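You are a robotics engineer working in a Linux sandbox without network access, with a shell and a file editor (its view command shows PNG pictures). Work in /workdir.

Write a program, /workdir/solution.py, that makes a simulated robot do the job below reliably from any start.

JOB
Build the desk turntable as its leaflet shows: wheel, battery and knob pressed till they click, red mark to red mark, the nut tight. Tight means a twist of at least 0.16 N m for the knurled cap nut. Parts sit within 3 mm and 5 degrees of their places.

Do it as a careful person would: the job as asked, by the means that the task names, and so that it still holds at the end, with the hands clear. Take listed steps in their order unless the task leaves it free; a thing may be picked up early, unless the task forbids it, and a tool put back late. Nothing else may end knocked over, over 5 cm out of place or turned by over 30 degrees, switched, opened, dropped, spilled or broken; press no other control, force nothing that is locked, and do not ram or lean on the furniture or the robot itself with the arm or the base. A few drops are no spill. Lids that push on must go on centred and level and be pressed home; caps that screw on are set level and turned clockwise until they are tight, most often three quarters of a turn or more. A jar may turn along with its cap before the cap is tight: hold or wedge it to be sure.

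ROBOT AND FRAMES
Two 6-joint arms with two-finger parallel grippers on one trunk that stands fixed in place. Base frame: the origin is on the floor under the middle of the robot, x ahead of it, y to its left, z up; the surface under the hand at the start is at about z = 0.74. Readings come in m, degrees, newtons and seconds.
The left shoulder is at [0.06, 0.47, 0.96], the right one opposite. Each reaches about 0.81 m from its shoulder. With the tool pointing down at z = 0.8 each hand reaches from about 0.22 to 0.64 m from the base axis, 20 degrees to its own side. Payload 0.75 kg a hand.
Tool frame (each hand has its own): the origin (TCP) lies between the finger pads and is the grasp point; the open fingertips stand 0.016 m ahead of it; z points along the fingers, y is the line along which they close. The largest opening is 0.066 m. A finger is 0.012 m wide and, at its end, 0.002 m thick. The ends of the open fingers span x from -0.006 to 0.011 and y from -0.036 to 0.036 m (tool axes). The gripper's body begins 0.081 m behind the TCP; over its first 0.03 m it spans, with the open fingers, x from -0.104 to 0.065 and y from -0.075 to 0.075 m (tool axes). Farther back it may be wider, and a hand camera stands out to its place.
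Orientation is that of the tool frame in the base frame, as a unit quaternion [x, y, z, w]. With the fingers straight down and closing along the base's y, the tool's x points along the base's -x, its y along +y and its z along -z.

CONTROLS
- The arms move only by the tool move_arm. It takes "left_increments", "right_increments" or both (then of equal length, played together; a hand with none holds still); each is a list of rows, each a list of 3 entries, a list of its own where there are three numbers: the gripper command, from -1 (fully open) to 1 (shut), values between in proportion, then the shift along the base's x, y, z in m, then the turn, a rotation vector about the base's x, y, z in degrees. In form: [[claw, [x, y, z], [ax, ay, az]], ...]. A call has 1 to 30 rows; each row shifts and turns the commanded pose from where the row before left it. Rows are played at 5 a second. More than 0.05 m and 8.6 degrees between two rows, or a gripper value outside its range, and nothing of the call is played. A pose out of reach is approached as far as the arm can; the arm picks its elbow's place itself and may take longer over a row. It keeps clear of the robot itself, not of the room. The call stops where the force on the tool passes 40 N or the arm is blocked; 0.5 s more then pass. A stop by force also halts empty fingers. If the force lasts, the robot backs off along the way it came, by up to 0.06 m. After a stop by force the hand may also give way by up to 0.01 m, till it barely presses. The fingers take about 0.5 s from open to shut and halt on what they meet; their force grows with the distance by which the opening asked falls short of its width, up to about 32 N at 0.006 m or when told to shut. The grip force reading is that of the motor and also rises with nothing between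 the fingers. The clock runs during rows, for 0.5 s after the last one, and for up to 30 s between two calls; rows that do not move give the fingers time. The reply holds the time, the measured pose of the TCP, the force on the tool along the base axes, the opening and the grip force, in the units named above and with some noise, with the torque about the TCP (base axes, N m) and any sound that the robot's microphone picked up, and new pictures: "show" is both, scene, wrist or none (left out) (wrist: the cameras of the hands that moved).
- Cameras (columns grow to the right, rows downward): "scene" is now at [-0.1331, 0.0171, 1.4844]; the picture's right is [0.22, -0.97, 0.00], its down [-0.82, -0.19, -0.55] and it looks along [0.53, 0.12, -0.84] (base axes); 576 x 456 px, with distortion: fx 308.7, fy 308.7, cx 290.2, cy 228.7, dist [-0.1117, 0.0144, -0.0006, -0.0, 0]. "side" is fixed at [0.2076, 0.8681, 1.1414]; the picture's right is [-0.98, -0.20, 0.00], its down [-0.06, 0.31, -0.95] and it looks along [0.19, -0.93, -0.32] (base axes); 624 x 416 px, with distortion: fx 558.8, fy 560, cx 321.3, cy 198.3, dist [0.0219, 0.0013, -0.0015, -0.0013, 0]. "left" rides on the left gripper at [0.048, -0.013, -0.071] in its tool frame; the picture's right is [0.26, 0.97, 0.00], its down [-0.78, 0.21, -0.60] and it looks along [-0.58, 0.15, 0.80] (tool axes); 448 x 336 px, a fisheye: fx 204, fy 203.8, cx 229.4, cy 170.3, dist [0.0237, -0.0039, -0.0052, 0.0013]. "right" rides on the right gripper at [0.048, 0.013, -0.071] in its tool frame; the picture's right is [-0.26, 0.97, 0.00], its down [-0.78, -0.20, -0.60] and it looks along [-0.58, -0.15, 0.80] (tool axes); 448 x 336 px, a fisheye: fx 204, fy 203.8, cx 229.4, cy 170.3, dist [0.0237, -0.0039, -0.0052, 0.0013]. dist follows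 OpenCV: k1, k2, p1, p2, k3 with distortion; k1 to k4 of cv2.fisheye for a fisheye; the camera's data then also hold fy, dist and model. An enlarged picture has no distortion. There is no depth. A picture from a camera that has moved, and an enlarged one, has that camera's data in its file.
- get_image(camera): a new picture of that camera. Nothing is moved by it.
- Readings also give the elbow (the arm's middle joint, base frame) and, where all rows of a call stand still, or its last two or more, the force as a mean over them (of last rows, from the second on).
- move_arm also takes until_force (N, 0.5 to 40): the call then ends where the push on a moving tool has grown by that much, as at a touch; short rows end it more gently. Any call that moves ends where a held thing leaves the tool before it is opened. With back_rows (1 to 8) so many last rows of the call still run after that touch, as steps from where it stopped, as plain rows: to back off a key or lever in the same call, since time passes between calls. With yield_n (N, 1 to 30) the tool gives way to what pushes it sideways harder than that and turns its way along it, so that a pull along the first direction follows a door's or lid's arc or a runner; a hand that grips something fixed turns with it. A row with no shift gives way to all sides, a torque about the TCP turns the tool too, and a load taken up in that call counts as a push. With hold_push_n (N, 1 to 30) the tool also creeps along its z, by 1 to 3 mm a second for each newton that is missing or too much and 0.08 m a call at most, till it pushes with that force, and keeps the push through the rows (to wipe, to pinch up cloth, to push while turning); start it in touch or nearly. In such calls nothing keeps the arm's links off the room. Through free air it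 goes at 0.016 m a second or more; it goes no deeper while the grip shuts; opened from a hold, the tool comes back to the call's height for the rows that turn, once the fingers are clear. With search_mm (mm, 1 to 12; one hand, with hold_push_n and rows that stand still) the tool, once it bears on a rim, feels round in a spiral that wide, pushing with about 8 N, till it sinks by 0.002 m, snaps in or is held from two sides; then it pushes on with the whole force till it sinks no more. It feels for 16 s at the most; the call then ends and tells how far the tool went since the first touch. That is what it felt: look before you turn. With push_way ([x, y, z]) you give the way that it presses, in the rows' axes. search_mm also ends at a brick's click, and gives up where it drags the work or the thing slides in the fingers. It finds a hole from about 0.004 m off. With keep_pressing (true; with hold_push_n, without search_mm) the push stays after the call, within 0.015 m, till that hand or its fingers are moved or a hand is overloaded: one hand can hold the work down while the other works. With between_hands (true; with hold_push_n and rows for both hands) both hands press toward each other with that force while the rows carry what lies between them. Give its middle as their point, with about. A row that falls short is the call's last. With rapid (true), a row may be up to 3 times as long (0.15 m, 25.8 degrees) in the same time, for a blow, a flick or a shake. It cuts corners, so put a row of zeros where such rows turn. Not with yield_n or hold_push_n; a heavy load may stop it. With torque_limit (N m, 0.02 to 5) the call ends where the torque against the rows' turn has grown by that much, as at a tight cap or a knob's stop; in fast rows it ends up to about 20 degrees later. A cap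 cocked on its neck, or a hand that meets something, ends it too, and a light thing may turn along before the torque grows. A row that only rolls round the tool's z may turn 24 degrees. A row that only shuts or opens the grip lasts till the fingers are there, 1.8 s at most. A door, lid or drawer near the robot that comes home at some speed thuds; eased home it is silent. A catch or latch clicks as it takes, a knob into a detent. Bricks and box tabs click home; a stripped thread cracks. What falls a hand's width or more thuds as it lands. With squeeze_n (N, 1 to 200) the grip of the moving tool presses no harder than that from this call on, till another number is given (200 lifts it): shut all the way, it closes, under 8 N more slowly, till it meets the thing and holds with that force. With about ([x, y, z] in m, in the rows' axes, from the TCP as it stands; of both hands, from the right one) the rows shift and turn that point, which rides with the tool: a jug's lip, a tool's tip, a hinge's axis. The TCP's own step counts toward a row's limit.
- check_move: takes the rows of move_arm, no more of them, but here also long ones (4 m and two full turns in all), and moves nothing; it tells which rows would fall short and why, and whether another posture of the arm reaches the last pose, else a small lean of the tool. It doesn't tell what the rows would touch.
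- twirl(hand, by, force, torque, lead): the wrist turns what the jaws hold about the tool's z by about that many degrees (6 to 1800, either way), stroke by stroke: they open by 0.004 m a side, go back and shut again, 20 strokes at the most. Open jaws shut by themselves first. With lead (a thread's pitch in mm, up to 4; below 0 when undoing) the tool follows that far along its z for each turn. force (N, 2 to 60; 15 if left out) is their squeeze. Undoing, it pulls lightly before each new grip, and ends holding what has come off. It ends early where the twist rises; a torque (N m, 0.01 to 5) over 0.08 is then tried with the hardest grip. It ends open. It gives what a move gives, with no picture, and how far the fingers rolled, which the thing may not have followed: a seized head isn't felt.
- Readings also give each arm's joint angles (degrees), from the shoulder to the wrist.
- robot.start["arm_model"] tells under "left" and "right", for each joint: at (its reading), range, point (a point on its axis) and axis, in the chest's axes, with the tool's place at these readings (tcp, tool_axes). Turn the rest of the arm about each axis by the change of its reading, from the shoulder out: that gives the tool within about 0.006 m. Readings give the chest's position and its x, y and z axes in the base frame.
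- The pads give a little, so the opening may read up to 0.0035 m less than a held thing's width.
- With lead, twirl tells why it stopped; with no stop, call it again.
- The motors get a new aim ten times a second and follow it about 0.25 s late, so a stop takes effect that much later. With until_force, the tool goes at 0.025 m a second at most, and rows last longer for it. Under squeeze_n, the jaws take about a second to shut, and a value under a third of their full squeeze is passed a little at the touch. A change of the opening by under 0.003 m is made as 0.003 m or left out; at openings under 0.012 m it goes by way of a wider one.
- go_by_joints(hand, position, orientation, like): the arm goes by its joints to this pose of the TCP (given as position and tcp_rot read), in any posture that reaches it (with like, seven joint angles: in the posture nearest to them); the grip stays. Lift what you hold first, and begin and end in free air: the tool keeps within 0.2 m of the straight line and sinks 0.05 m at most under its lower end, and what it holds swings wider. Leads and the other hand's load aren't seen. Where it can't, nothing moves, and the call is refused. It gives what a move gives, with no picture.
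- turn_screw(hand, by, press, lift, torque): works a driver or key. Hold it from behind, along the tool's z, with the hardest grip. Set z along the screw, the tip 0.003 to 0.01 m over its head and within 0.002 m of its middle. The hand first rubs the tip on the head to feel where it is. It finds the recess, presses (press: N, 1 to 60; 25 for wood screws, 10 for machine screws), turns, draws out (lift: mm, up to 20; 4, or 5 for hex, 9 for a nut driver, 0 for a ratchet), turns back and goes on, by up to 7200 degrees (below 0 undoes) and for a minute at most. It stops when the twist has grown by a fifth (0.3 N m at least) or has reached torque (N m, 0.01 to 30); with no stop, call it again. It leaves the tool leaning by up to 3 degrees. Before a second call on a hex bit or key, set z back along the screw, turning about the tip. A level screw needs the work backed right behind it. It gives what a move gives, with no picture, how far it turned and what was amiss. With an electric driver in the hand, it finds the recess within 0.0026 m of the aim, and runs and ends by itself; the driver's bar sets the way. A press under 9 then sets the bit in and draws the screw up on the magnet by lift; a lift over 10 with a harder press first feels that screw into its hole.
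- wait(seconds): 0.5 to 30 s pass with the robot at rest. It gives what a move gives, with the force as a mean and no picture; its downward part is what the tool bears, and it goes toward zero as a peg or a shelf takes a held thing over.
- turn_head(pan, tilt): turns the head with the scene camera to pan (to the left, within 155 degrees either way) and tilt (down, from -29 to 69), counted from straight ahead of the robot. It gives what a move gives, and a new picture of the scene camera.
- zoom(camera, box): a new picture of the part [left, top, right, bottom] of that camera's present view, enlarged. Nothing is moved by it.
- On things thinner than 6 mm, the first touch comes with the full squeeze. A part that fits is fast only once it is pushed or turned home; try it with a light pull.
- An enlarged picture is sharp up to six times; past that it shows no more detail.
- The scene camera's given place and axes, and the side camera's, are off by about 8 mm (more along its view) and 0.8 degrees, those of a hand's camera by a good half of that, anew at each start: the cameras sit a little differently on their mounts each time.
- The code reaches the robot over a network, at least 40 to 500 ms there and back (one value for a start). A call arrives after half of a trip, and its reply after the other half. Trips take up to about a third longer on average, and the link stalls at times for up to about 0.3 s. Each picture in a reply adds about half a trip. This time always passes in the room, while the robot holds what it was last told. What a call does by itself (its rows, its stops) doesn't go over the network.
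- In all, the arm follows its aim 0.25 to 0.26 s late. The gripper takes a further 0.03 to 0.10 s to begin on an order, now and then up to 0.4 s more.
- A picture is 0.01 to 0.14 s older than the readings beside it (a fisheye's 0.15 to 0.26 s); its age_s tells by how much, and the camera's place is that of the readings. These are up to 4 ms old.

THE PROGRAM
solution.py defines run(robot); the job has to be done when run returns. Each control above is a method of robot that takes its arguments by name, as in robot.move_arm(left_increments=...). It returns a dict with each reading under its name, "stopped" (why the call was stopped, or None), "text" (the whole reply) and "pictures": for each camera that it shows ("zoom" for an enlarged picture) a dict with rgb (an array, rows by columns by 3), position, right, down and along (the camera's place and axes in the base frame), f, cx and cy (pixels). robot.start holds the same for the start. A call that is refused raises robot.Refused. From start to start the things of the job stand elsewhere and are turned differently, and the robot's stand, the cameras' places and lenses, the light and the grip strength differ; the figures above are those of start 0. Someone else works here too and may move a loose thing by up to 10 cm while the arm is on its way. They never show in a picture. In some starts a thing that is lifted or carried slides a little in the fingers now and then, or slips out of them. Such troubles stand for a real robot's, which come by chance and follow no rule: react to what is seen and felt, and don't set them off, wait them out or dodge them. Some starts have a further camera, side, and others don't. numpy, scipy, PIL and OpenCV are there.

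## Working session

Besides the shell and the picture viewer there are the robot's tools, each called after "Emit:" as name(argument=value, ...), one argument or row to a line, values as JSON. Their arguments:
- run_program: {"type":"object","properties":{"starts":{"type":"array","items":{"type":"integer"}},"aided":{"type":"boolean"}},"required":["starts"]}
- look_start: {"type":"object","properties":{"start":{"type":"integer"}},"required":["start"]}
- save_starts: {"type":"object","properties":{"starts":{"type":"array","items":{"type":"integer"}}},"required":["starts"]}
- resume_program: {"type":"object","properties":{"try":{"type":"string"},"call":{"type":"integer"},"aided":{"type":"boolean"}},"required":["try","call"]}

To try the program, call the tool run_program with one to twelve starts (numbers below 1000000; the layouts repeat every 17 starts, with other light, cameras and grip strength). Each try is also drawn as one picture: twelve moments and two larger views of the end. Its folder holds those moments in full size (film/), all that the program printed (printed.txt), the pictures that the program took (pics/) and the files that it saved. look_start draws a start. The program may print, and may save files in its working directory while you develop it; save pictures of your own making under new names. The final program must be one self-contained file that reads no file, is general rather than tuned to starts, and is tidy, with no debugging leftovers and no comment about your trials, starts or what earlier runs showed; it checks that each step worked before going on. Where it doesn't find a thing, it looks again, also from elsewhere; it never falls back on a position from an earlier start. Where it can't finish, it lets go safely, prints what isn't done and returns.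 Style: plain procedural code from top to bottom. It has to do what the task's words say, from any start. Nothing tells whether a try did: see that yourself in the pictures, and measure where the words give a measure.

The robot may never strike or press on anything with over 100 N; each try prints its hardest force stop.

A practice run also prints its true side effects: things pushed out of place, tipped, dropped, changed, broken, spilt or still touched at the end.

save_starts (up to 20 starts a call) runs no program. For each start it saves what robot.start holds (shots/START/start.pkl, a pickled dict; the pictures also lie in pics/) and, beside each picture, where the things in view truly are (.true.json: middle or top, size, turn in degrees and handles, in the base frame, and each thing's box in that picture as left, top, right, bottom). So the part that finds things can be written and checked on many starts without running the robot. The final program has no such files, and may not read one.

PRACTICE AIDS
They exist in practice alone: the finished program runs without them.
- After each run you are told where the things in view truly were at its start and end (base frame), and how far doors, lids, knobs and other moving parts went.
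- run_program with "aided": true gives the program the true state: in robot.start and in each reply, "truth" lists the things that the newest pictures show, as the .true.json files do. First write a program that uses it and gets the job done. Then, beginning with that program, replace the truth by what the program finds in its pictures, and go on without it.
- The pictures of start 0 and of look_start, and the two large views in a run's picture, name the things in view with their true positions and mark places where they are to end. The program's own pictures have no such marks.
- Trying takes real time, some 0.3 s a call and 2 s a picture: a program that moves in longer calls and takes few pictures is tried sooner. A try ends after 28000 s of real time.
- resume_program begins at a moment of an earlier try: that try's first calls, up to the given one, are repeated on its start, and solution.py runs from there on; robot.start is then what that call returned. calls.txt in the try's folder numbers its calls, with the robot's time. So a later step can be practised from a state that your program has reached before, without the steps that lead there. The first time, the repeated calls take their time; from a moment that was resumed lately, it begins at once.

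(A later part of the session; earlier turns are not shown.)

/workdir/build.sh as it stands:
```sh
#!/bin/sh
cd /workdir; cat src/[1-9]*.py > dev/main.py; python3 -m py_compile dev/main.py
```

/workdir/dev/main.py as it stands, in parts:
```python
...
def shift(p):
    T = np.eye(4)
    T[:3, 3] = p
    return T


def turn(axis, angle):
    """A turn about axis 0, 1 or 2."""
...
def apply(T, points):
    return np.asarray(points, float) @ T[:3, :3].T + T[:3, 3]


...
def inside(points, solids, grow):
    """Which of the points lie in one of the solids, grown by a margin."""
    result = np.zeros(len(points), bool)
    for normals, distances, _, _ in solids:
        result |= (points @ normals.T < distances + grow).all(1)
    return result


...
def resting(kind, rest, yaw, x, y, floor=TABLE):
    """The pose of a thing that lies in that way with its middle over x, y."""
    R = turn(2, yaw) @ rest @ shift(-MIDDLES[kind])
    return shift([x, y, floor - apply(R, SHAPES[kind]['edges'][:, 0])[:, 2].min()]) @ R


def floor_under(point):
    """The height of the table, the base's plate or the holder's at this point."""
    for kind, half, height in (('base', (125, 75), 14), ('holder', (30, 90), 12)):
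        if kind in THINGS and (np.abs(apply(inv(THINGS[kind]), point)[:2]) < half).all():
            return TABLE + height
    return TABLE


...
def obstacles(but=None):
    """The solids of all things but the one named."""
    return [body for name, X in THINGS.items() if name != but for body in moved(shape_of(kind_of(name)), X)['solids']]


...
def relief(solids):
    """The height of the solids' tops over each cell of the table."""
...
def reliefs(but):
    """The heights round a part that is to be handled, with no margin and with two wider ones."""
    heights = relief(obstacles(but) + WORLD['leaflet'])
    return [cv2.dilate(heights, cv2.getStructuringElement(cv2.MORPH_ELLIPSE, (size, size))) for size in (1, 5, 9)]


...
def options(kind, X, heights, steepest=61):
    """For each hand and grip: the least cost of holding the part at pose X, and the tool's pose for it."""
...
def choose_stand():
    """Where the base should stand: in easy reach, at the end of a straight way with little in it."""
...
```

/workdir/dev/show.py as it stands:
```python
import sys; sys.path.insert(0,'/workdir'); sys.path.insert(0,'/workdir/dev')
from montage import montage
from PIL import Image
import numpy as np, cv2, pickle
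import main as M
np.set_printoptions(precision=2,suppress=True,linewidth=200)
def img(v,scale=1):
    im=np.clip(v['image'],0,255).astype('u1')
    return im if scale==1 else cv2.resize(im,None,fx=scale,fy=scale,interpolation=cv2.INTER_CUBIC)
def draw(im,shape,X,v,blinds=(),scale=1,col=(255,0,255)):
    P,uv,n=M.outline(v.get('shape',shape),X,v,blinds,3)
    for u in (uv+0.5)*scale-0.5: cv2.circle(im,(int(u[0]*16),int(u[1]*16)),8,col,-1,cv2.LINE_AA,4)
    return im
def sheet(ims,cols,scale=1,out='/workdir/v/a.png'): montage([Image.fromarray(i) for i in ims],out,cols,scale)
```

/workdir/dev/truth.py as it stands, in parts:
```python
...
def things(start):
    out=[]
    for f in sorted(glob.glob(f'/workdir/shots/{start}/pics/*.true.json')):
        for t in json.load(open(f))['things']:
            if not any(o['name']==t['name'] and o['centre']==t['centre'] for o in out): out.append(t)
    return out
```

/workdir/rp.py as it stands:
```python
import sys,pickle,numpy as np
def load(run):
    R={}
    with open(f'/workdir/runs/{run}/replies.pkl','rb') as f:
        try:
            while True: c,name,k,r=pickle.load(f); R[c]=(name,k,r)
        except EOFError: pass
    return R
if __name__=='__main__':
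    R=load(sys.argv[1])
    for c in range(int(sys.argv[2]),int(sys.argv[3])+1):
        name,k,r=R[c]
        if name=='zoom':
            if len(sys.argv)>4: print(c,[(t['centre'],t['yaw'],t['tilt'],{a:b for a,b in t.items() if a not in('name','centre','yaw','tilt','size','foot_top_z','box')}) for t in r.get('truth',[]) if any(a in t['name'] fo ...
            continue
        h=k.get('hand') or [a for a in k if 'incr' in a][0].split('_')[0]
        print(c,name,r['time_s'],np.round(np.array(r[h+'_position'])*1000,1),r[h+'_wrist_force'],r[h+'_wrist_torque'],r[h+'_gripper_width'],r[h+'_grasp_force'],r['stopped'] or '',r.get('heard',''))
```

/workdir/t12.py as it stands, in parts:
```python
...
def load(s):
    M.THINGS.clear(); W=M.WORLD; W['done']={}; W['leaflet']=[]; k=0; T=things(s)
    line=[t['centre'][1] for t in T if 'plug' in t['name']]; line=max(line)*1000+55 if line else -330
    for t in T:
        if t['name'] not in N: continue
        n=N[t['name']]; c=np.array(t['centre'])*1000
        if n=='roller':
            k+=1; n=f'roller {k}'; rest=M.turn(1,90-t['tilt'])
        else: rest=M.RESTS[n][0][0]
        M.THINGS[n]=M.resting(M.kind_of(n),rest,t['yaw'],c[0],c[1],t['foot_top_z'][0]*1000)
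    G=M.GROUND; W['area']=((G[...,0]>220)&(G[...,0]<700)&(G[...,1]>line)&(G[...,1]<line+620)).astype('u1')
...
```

View /workdir/v/a.png

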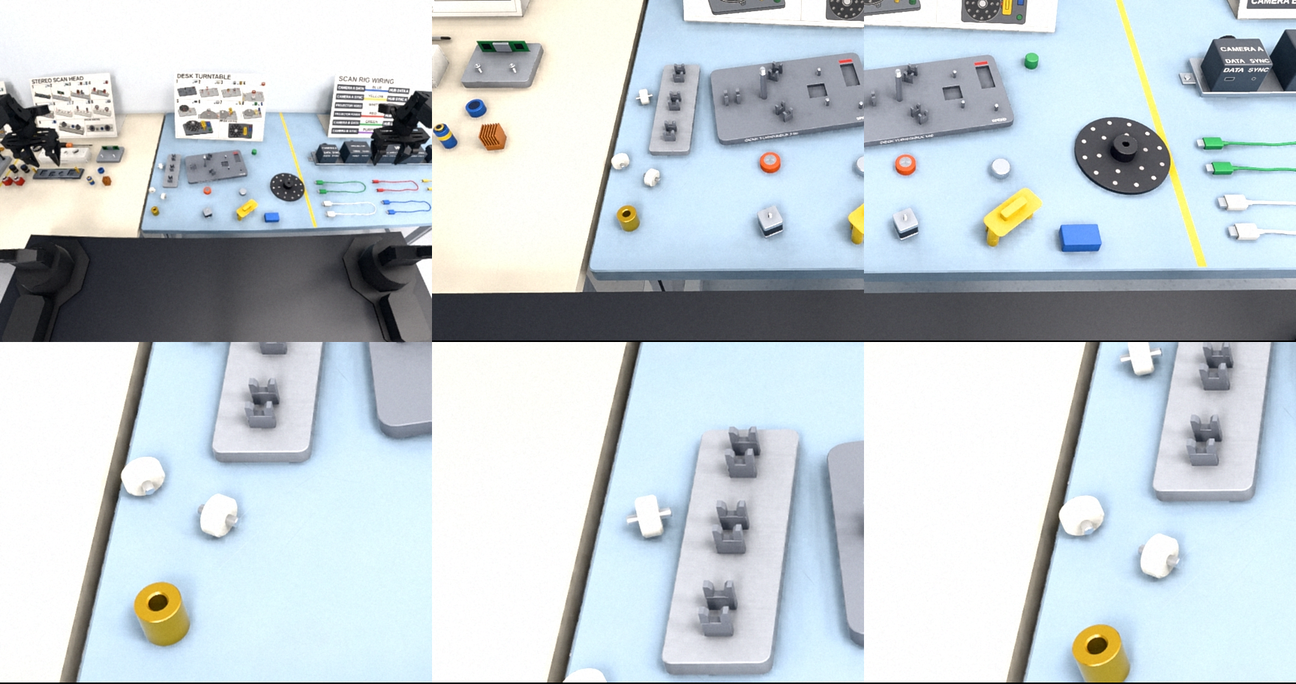

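```bash
cd /workdir && ./build.sh && cat dev/truth.py && time python3 t12.py 2>&1 | cut -c1-260
```

```text
import json,glob,numpy as np
def things(start):
    out=[]
    for f in sorted(glob.glob(f'/workdir/shots/{start}/pics/*.true.json')):
        for t in json.load(open(f))['things']:
            if not any(o['name']==t['name'] and o['centre']==t['centre'] for o in out): out.append(t)
    return out
0 [540.  70.] -> [475. 195.] 0.8 missing ['holder']
   clear  roller 3 l22>20(5)* motor l0>0(3)*
     rol l0>0(1) rol l0>0(3) rol l17>30(1) mot l0>0(0) bea l0>0(0) whe l15>15(0) pla r15>15(6)* l30>30(2) nut l0>0(0) gua l37>37(3) kno l0>0(0) bat l7>7(10)* r45>45(7)* l7>7(0) 4
1 [500.  32.] -> [340.  15.] 0.0 missing []
   clear  roller 2 l0>0(3)* guard r0>0(3)* battery r45>45(7)*
     rol l7>37(4) rol l0>0(0) rol l0>0(6)* l0>0(0) mot l7>7(1) bea l0>0(0) whe l7>7(0) pla r15>15(0) nut l0>0(0) gua r0>0(0) kno r0>0(0) bat r0>0(0) 5
2 [534.  -6.] -> [355. -75.] 0.4 missing ['holder']
   clear  guard r0>0(3)* wheel r15>15(3)* knob r7>7(3)*
     rol l7>7(1) rol r15>15(1) rol l7>7(1) mot l30>30(3) bea l15>15(0) whe r0>0(0) pla r7>7(0) nut r0>0(0) gua r0>0(0) kno r7>7(0) bat r30>60(7)* r0>0(0) 2
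3 [493. 116.] -> [460. 195.] 0.5 missing ['holder']
   clear 
     rol l0>0(0) rol l0>0(0) rol l3>7(0) mot l7>7(0) bea l0>0(0) whe l0>0(0) pla l45>45(5) nut l0>0(0) gua l0>0(0) kno l15>15(0) bat r37>52(7)* l7>7(0) 1
4 [566.   9.] -> [340.  15.] 0.1 missing []
   clear  motor r7>7(3)* guard r7>7(3)* wheel l0>0(3)*
     rol l11>22(2) rol NONE rol l0>0(1) mot r0>0(0) bea l0>0(0) whe l7>7(0) pla r15>15(0) nut r15>15(8)* l15>15(4)* l0>0(0) gua r0>0(0) kno r0>0(0) bat r30>60(8)* r0>0(0) 4
5 [517.  10.] -> [ 400. -120.] 0.4 missing []
   clear  guard NONE knob r0>0(3)*
     rol l15>15(1) rol r37>7(6) rol l0>0(63)* l0>0(63)* l0>0(63)* l0>0(63)* LOOP mot r45>45(7) bea l30>30(2) whe r22>22(2) pla r7>7(0) nut r0>0(0) gua NONE kno r0>0(0) bat r7>7(10)* r45>45(6)* r0>0(0) 11
6 [537.   7.] -> [340.  15.] 0.0 missing []
   clear  bearing l15>15(3)* guard r0>0(3)* wheel l0>0(3)* nut l0>0(3)* knob r22>22(4)*
     rol NONE rol l0>0(0) rol l15>15(0) mot r0>0(0) bea l0>0(0) whe l7>7(0) pla r15>15(0) nut l0>0(0) gua r0>0(0) kno r0>0(0) bat r37>52(6)* r0>0(0) 4
7 [523. -15.] -> [325.   0.] 0.1 missing []
   clear  roller 1 l15>0(7)* motor l0>0(63)* guard r0>0(3)* wheel l7>7(4)* nut r0>0(4)*
     rol l0>0(0) rol l30>30(3) rol NONE mot l15>15(1) bea l0>0(0) whe l7>7(0) pla r15>15(0) nut r0>0(1) gua r0>0(0) kno r0>0(0) bat r7>7(9)* r45>45(6)* r0>0(0) 6
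8 [544. -74.] -> [ 400. -120.] 0.1 missing []
   clear  motor r0>0(3)* nut r7>7(3)* battery r7>7(6)* knob r7>7(3)*
     rol l15>15(0) rol l37>37(3) rol l22>37(4) mot r0>0(0) bea l22>22(1) whe r22>22(2) pla r0>0(0) nut r0>0(0) gua r7>7(0) kno r7>7(0) bat r45>45(6)* r0>0(0) 3
9 [484.  -9.] -> [385.   0.] 1.0 missing []
   clear  roller 1 r0>0(3)* roller 3 l0>0(3)* motor l22>22(5)* guard r0>0(3)*
     rol l7>7(0) rol l7>7(1) rol l0>0(0) mot l22>22(2) bea l0>0(0) whe l15>15(1) pla r15>15(1) nut l0>0(0) gua r0>0(0) kno r0>0(0) bat r30>60(8)* r0>0(0) 5
10 [556. -20.] -> [355. -75.] 0.0 missing ['holder']
   clear  roller 3 l0>0(3)* guard r0>0(3)* nut r7>7(3)* knob r0>0(3)*
     rol l0>0(0) rol l15>15(1) rol l7>7(1) mot l22>22(3) bea l7>7(0) whe l22>22(2) pla r0>0(0) nut r0>0(0) gua r0>0(0) kno r7>7(0) bat r0>0(9)* r45>45(6)* r0>0(0) 4
11 [560.  -1.] -> [355. -75.] 0.0 missing []
   clear  roller 2 l0>0(3)* motor r7>7(3)* nut r15>15(4)*
     rol NONE rol l22>22(1) rol l7>7(1) mot r0>0(0) bea l7>7(0) whe l22>22(3) pla r0>0(0) nut r0>0(0) gua r0>0(0) kno r0>0(0) bat r7>7(9)* r45>45(6)* r0>0(0) 6
12 [543.   2.] -> [340.   0.] 0.1 missing []
   clear  motor r7>7(3)* guard r0>0(3)* wheel l7>7(4)* nut r0>0(4)*
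     rol l0>0(0) rol l7>7(0) rol l0>0(0) mot r7>7(0) bea l0>0(0) whe l7>7(1) pla r7>7(0) nut r0>0(1) gua r0>0(0) kno r22>22(1) bat r37>52(7)* r0>0(0) 2
13 [551. -27.] -> [340. -30.] 0.5 missing []
   clear  roller 3 NONE motor r0>0(3)* wheel r7>7(3)* nut r0>0(3)* battery l0>0(7)*
     rol l0>0(0) rol NONE rol l11>22(5) mot r0>0(0) bea l0>0(0) whe r0>0(0) pla r7>7(0) nut r0>0(0) gua r0>0(0) kno r0>0(0) bat l37>52(8)* r0>0(0) 5
14 [548. -17.] -> [400.   0.] 2.6 missing []
   clear  wheel l0>0(3)*
     rol l22>22(3) rol l7>7(0) rol l7>16(3) mot r15>15(1) bea l15>15(1) whe l7>7(0) pla r7>7(0) nut r0>0(0) gua r22>22(3) kno l7>7(0) bat r37>52(7)* l0>0(0) 1
15 [473.  35.] -> [340.  60.] 0.0 missing []
   clear  bearing r7>7(4)* motor r15>15(4)* wheel r0>0(3)*
     rol l0>0(0) rol l7>37(4) rol NONE mot r7>7(0) bea l22>22(1) whe r7>7(0) pla r22>22(1) nut r0>0(8)* l30>30(5)* l0>0(0) gua l0>0(0) kno r0>0(0) bat r45>45(7)* r0>0(0) 3
16 [536. -21.] -> [ 370. -120.] 0.0 missing []
   clear  roller 1 r7>7(3)* bearing r15>15(4)* guard l30>30(8)* nut r22>22(5)* battery r22>22(7)* knob r0>0(3)*
     rol r0>0(3) rol l37>37(3) rol l7>16(3) mot r15>15(1) bea r15>15(1) whe l37>37(4) pla r0>0(0) nut r0>0(0) gua r30>30(2) kno r0>0(0) bat r45>45(6)* r0>0(0) 4
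real	1m11.474s
user	1m9.463s
sys	0m2.035s
```

```bash
cd /workdir && cat > t14.py <<'E'
from t12 import *
ims=[]
for s in (4,5,6,7,11,13,15,0):
    load(s); H=M.relief(M.obstacles())-740
    im=cv2.applyColorMap(np.clip(H*5,0,255).astype('u1'),cv2.COLORMAP_TURBO)[...,::-1].copy(); im[H<=0]=255; im[(H<=0)&(M.WORLD['area']==0)]=200
    im=im[30:290,90:430][::-1,::-1].copy(); cv2.putText(im,str(s),(5,20),0,0.7,(0,0,0),2); ims.append(im)
    print(s,[(np.array(t['centre'])*1000,t['yaw'],t['tilt']) for t in things(s) if t['name']=='roller'])
sheet(ims,4,1.15)
E
python3 t14.py | sed 's/array//g'
```

```text
4 [(([610., 177., 764.]), 145.0, 11), (([493., 170., 764.]), 58.0, 34), (([440., 242., 752.]), -133.0, 0)]
5 [(([369.,  88., 752.]), -62.0, 0), (([628., -86., 752.]), -71.0, 0), (([561., 242., 752.]), 54.0, 0)]
6 [(([456., 242., 751.]), 17.0, 68), (([382., 248., 752.]), 151.0, 0), (([302., 188., 752.]), -103.0, 0)]
7 [(([351.,  59., 752.]), 175.0, 0), (([637., 110., 752.]), -12.0, 0), (([433., 226., 752.]), 32.0, 0)]
11 [(([660., 229., 751.]), 49.0, 112), (([317.,  52., 752.]), 121.0, 0), (([331., 254., 752.]), 121.0, 0)]
13 [(([309., 129., 752.]), -130.0, 0), (([620., 216., 751.]), -122.0, 49), (([530., 110., 752.]), 45.0, 34)]
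15 [(([347., 247., 752.]), -178.0, 0), (([585., 245., 752.]), -117.0, 0), (([522., 190., 751.]), -114.0, 127)]
0 [(([498., 353., 752.]), -3.0, 0), (([425., 349., 752.]), 26.0, 0), (([439., 220., 753.]), 10.0, 90)]
```

View /workdir/v/a.png

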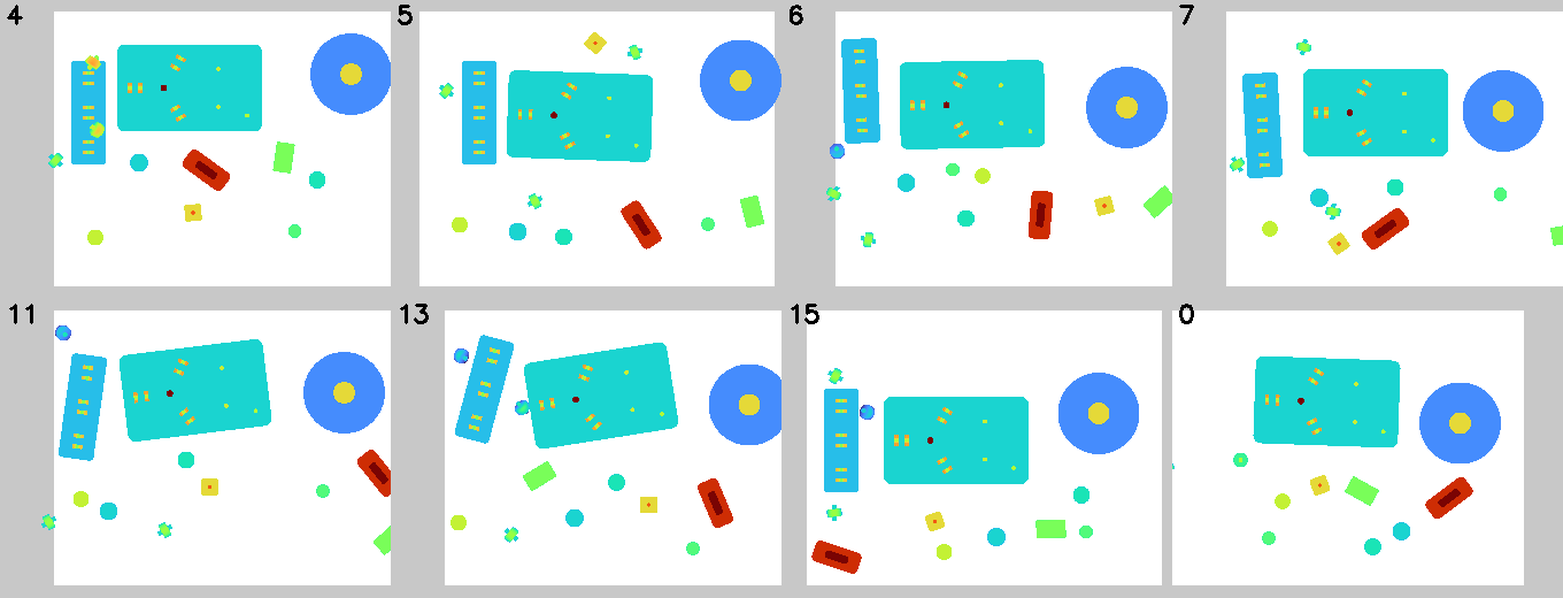

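```bash
cd /workdir && python3 - <<'E'
import re
s=open('t12.py').read()
s=s.replace("rest=M.turn(1,90-t['tilt'])","rest=M.RESTS['roller'][{751:1,753:2}.get(round(c[2]),0)][0]")
open('t12.py','w').write(s)
E
cat > t15.py <<'E'
from t12 import *
for s in range(17):
    print(s,[(t['name'][-5:],t['tilt'],round(t['centre'][2]*1000)) for t in things(s) if t['name'] in N and (t['tilt']>3)],[round(t['foot_top_z'][0]*1000) for t in things(s) if t['name'] in N and t['foot_top_z'][0]<0.7395])
load(5); print(M.THINGS['guard']); h=M.reliefs('guard'); c,T=M.options('guard',M.THINGS['guard'],h); print(c.min()); print([t for t in things(5) if 'guard' in t['name']])
E
python3 t15.py
```

```text
0 [('oller', 90, 753), (' pack', 90, 751)] []
1 [(' pack', 90, 751)] []
2 [(' pack', 90, 751)] []
3 [('oller', 11, 764), (' pack', 90, 751)] []
4 [('oller', 11, 764), ('oller', 34, 764), (' pack', 90, 751)] []
5 [(' pack', 90, 751)] []
6 [('oller', 68, 751), (' pack', 90, 751)] [731]
7 [(' pack', 90, 751)] []
8 [(' pack', 90, 751)] []
9 [(' pack', 90, 751)] []
10 [(' pack', 90, 751)] []
11 [('oller', 112, 751), (' pack', 90, 751)] [731]
12 [(' pack', 90, 751)] []
13 [('oller', 49, 751), ('oller', 34, 752), (' pack', 90, 751)] [732, 735]
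14 [(' pack', 90, 751)] []
15 [('oller', 127, 751), (' pack', 90, 751)] [731]
16 [(' pack', 90, 751)] []
[[  0.54   0.84   0.   328.  ]
 [ -0.84   0.54   0.   -97.  ]
 [  0.     0.     1.   740.  ]
 [  0.     0.     0.     1.  ]]
0.00030764522073433695
[{'name': 'wheel guard', 'centre': [0.328, -0.097, 0.768], 'size': [0.036, 0.082, 0.056], 'yaw': -57.0, 'tilt': 0, 'foot_top_z': [0.74, 0.796], 'box': [75, 16, 134, 80]}]
```

```bash
cd /workdir && sed -i "s/c\[0\],c\[1\],t\['foot_top_z'\]\[0\]\*1000)/c[0],c[1],752 if n[:6]=='roller' and c[2]>760 else 740)/" t12.py && cat > t15.py <<'E'
from t12 import *
load(5); Y=M.choose_stand(); h=M.reliefs('guard'); c,T=M.options('guard',M.THINGS['guard'],h); print(np.isfinite(c).sum(), np.isnan(c).sum())
c,T=M.options('guard',Y@M.STEPS[8][1],h,47); print(np.isfinite(c).sum(), np.isnan(c).sum())
E
python3 t15.py; python3 t12.py 4 6 7 11 13 15 | cut -c1-150
```

```text
58 0
52 0
4 [566.   9.] -> [340.  15.] 0.1 missing []
   clear  motor r7>7(3)* guard r7>7(3)* wheel l0>0(3)*
     rol l22>22(1) rol NONE rol l0>0(1) mot r0>0(0) bea l0>0(0) whe l7>7(0) pla r15>15(0) nut r15>15(8)* l15>15(4)* l0>0(0) gua r0>0(0) kno r0>0(0) ba
6 [537.   7.] -> [340.  15.] 0.0 missing []
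   clear  bearing l15>15(3)* guard r0>0(3)* wheel l0>0(3)* nut l0>0(3)* knob r22>22(4)*
     rol l24>22(3) rol l0>0(0) rol l15>15(0) mot r0>0(0) bea l0>0(0) whe l7>7(0) pla r15>15(0) nut l0>0(0) gua r0>0(0) kno r0>0(0) bat r37>52(6)* r0>0
7 [523. -15.] -> [325.   0.] 0.1 missing []
   clear  roller 1 l15>0(7)* motor l0>0(63)* guard r0>0(3)* wheel l7>7(4)* nut r0>0(4)*
     rol l0>0(0) rol l30>30(3) rol NONE mot l15>15(1) bea l0>0(0) whe l7>7(0) pla r15>15(0) nut r0>0(1) gua r0>0(0) kno r0>0(0) bat r7>7(9)* r45>45(6)
11 [560.  -1.] -> [355. -75.] 0.0 missing []
   clear  roller 2 l0>0(3)* motor r7>7(3)* nut r15>15(4)*
     rol l20>30(6) rol l22>22(1) rol l7>7(1) mot r0>0(0) bea l7>7(0) whe l22>22(3) pla r0>0(0) nut r0>0(0) gua r0>0(0) kno r0>0(0) bat r7>7(9)* r45>45
13 [551. -27.] -> [340. -30.] 0.5 missing []
   clear  roller 3 NONE motor r0>0(3)* wheel r7>7(3)* nut r0>0(3)* battery l0>0(7)*
     rol l0>0(0) rol l10>45(4) rol l7>7(2) mot r0>0(0) bea l0>0(0) whe r0>0(0) pla r7>7(0) nut r0>0(0) gua r0>0(0) kno r0>0(0) bat l37>52(8)* r0>0(0) 
15 [473.  35.] -> [385.  60.] 1.2 missing []
   clear  motor r15>15(5)* wheel r0>0(3)*
     rol l0>0(0) rol l7>37(4) rol l9>37(4) mot r15>15(1) bea l0>0(0) whe r15>15(0) pla r30>30(2) nut r0>0(3)* l0>0(0) gua l7>7(0) kno r0>0(0) bat r45>
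```

```bash
cd /workdir && cat > t16.py <<'E'
from t12 import *
rng=np.random.default_rng(0)
base=dict(M.GRIPS)
def grips(holds,depths=((0,0),)): return [(H@M.turn(1,p)@M.shift(-M.PINCH-[0,0,d]),w,c+cd) for H,w,c in holds for d,cd in depths for p in np.arange(0,360,7.5)]
H0=M.HOLDS['roller']; H1=H0+[(M.turn(0,a),27,6) for a in (30,-30,60,-60)]
cases=[]
load(7); keep={k:M.THINGS[k] for k in ('holder',)}
while len(cases)<150:
    M.THINGS.clear(); M.THINGS.update(keep); p=M.apply(keep['holder'],[rng.uniform(-55,55),rng.uniform(-115,115),0])
    X=M.resting('roller',M.RESTS['roller'][rng.choice([0,0,1])][0],rng.uniform(0,360),p[0],p[1],M.floor_under(p))
    pts=M.apply(X,M.SHAPES['roller']['edges'][:,0])
    if not M.inside(pts,M.obstacles(),-0.1).any() and M.inside(pts,M.obstacles(),6).any(): cases.append(X)
h=M.reliefs('x')
for name,G,play in (('now',grips(H0),14),('tight',grips(H0),7),('tight high',grips(H0,((0,0),(3,1))),7),('oblique',grips(H1),10),('obl tight',grips(H1),7),('all',grips(H1,((0,0),(3,1))),7)):
    M.GRIPS['roller']=G; M.PLAY=play
    ok=np.array([np.isfinite(M.options('roller',X,h)[0].min()) for X in cases]); lv=np.array([abs(X[2,2])<0.1 for X in cases]); on=np.array([X[2,3]>760 for X in cases])
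    print(name,ok.mean().round(2),'level',ok[lv].mean().round(2),'tilted',ok[~lv].mean().round(2),'on plate',ok[on].mean().round(2),on.sum())
E
time python3 t16.py
```

```text
now 0.79 level 0.89 tilted 0.61 on plate 0.85 99
tight 0.82 level 0.92 tilted 0.65 on plate 0.88 99
tight high 0.88 level 0.95 tilted 0.76 on plate 0.93 99
oblique 1.0 level 1.0 tilted 1.0 on plate 1.0 99
obl tight 1.0 level 1.0 tilted 1.0 on plate 1.0 99
all 1.0 level 1.0 tilted 1.0 on plate 1.0 99
real	0m39.379s
user	0m37.:00s
sys	0m1.438s
```

```bash
cd /workdir && python3 - <<'E'
from rp import load
import collections
for run in ('010_start9','010_start12','011_start9'):
    R=load(run)
    for c,(n,k,r) in R.items():
        if r.get('heard') or r.get('stopped'): print(run,c,n,repr(r.get('heard')),r.get('stopped'),[l for l in r['text'].split('\n') if 'heard' in l])
R=load('010_start9'); print(R[305][2].keys()); print([l[:150] for l in R[306][2]['text'].split('\n') if 'allow' in l])
E
./lg 010_start9 290 345 | cut -c1-140; grep -c . runs/010_start9/log.txt; free -m
```

```text
010_start9 341 move_arm 'snap' None ['heard: snap']
011_start9 400 twirl None the arm has no room for the strokes []
011_start9 406 twirl None the grip shut on nothing []
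011_start9 408 twirl None the jaws are shut, and hold nothing []
dict_keys(['stopped', 'text', '0.94 times; it has an f, cx and cy of its own', 'truth', 'pictures'])
["right joints allow a turn about the tool's z of: [200.0, -150.0]"]
290 = set_jaws 44.00 4 w43.7
291 = glide err[-0.8 0.7 -2.8 0.2 0. 0. ] F[-1.1 0.7 -4.7]
291 = set_down 
291 = advance 
292 = glide err[-1.4 0.3 -3.8 0.1 0.1 0.1] F[-0.5 0.7 -3.1]
295 = survey missing []
295 = plan wheel <385.9,-134.0,777.8 t0.5 y-77> -> {hand=right width=30 pick=<285.8,65.6,760.8 t15.0 y-116> put=<385.7,-134.2,798.6 t14.6 y-
295 advance wheel 5
295 pick wheel <385.9,-134.0,777.8 t0.5 y-77> None
295 = plan wheel <385.9,-134.0,777.8 t0.5 y-77> None -> {hand=right width=30 pick=<285.8,65.6,760.8 t15.0 y-116> put=<385.7,-134.2,798.6 t14
296 = travel err[-2.9 -2.6 -2. -0.4 0.2 -0.1] F[0.7 0.2 2.9]
297 = inspect wheel [[0.86, 0.81]] <284.2,65.7,739.7 t0.8 y-10>
298 = glide err[-1.5 -1.1 -0.3 -0.2 -0.1 -0.2] F[-3.7 -6.6 2. ]
299 = glide err[-1.5 0.1 -1.1 -0.1 0.1 -0.1] F[-3.4 -8.9 1. ]
299 = settle err[-1.5 0.1 -1.1 -0.1 0.1 -0.1] F[-3.4 -8.9 1. ]
300 = glide err[-0.4 -0.7 -0.7 -0.1 0.1 0.2] F[-2. -4.7 2.7]
300 = settle err[-0.4 -0.7 -0.7 -0.1 0.1 0.2] F[-2. -4.7 2.7]
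301 = set_jaws 0 5 w28.8
301 = pick -> {hand=right width=30 pick=<285.8,65.6,760.8 t15.0 y-116> put=<385.7,-134.2,798.6 t14.6 y-121> place=None cost=0.28} 
302 = glide err[-0.4 -1.8 -2.5 -0.4 0.2 -0. ] F[ 0.5 2.9 -3.7]
303 = travel err[-0.9 -0. -2.3 0.1 0.1 0.3] F[-1. -1.4 1.7]
303 mount wheel 5
303 insert 5
304 = find_held wheel [[0.76]] [ 3.1 0. 19.5] z[-14.4 0.4 -55.5] w28.8
305 = find_base <40.3,0.0,38.0 t0.0 y0> -> . [[0.73]] <376.4,-94.8,739.1 t0.7 y-76>
306 = glide err[ 0.2 0.5 -1.3 0.2 -0.2 0.2] F[-4.1 -4.7 1.9]
307 = glide err[ 1.2 0.8 0.5 0.2 -0.1 0.3] F[-0.9 -0.9 -3.2]
308 = glide err[ 0.5 -0.3 -0.1 -0.1 0.1 0.1] F[ 2.9 3.3 -1.7]
309 = glide err[ 0.6 -1. -0.6 -0.1 -0. -0.4] F[ 4.3 3.7 -1.2]
310 = glide err[-0.6 -0.5 0.1 -0.1 0.3 0. ] F[-3.1 -1.3 -2.3]
311 = glide err[-0.1 -0.1 0.3 -0.1 0.1 -0. ] F[ 1.1 0. -0.4]
311 = settle err[-0.1 -0.1 0.3 -0.1 0.1 -0. ] F[ 1.1 0. -0.4]
312 = glide err[ 0.4 1.2 5.8 0.4 -0.4 -0.3] F[-3.1 -1.7 9.9]
313 = glide err[-1. 0.2 -0.6 -0. 0.1 0.1] F[ 0.1 0.3 -4.5]
314 = find_held wheel [[0.77]] [ 3. -0. 19.5] z[-14.4 0.3 -55.5] w28.8
315 = find_base <40.3,0.0,38.0 t0.0 y0> -> . [[0.73]] <376.5,-94.8,739.1 t0.6 y-76>
316 = glide err[-0.5 -1.1 -0.5 -0. -0.2 -0.1] F[0.3 0.9 2.8]
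317 = glide err[ 1.3 1.2 0.9 -0.1 0. 0.1] F[-3.7 -4.8 1.1]
318 = glide err[-0.7 -0.9 -1.1 0.2 -0.1 -0.1] F[ 5.3 5.1 -2.7]
319 = glide err[ 0. 0.1 0.5 0.2 -0.2 -0. ] F[-3.2 -4.2 -1.4]
319 = settle err[ 0. 0.1 0.5 0.2 -0.2 -0. ] F[-3.2 -4.2 -1.4]
320 = glide err[ 1.9 2.2 6.5 0.5 -0.7 -0. ] F[-3. -4.4 12.1]
321 = glide err[-0.6 0.8 -0.9 -0.1 0.2 0.3] F[-0.1 0.6 -4.6]
322 = find_held wheel [[0.74]] [ 3.7 0. 19.3] z[-18.3 -0. -54.3] w28.8
323 = find_base <40.3,0.0,38.0 t0.0 y0> -> . [[0.75]] <376.3,-94.8,739.2 t0.7 y-76>
324 = glide err[-0.9 0.3 -0.4 -0.3 0.3 0.1] F[ 4.8 4.9 -3.5]
325 = glide err[-0.5 0.4 -0.2 -0.2 0.1 0. ] F[ 5.3 5.2 -2.5]
326 = glide err[-0.3 0.6 -0.5 -0. -0.1 0. ] F[ 3.9 3.8 -1.3]
327 = glide err[-0.2 0.5 -0.3 -0. -0.1 0. ] F[ 1.4 1.3 -3. ]
327 = settle err[-0.2 0.5 -0.3 -0. -0.1 0. ] F[ 1.4 1.3 -3. ]
328 = glide err[ 1.2 1.2 6.3 0.5 -0.5 0. ] F[-3.4 -3.2 10.4]
329 = glide err[ 0.4 -0.4 0.9 0.2 -0.4 0.2] F[ 0.3 0.7 -4.4]
330 = find_held wheel [[0.73]] [ 3.7 0. 19.3] z[-18.3 0. -54.3] w28.8
331 = find_base <40.3,0.0,38.0 t0.0 y0> -> . [[0.76]] <376.2,-94.8,739.0 t0.7 y-76>
332 = glide err[ 1. 1.5 1.3 0.4 -0.1 0.2] F[-4. -3.4 2.3]
333 = glide err[-0.5 -1.3 -0.4 -0.3 0.2 0.2] F[ 1.1 1.5 -0.4]
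334 = glide err[ 0.6 -0.5 0.1 0.1 0. -0.4] F[-1.5 -1.1 -0.5]
335 = glide err[ 0.7 -0.1 0.3 0.1 -0.1 0. ] F[ 0.3 0.4 -1.5]
336 = glide err[ 0.6 -0.1 0.3 0.1 -0.1 0. ] F[1. 0.9 0.2]
336 = settle err[ 0.6 -0.1 0.3 0.1 -0.1 0. ] F[1. 0.9 0.2]
337 = glide err[-0.6 0.2 -0. 0.1 0. -0.3] F[-0.8 -0.7 3.8]
338 = glide err[ 0.1 1. 1.8 0.1 -0.3 -0. ] F[-3.5 -3.5 4.7]
338 = insert 
340 = press 10 err[ 0. 1. 1.9 0.4 -0.1 -0.1] F[-1.7 -2. 1.1]
342 = press 20 err[-1. 0. 0.7 0.2 0.3 -0. ] F[-1.1 -0.8 -2.5]
344 = press 30 err[-3.2 -3.3 -1.7 -0.8 0.7 0.3] F[-1.9 -2.9 -2. ]
345 = set_jaws 44.00 4 w44.2
900
               total        used        free      shared  buff/cache   available
Mem:            3984         368        3541          13         295        3615
Swap:              0           0           0
```

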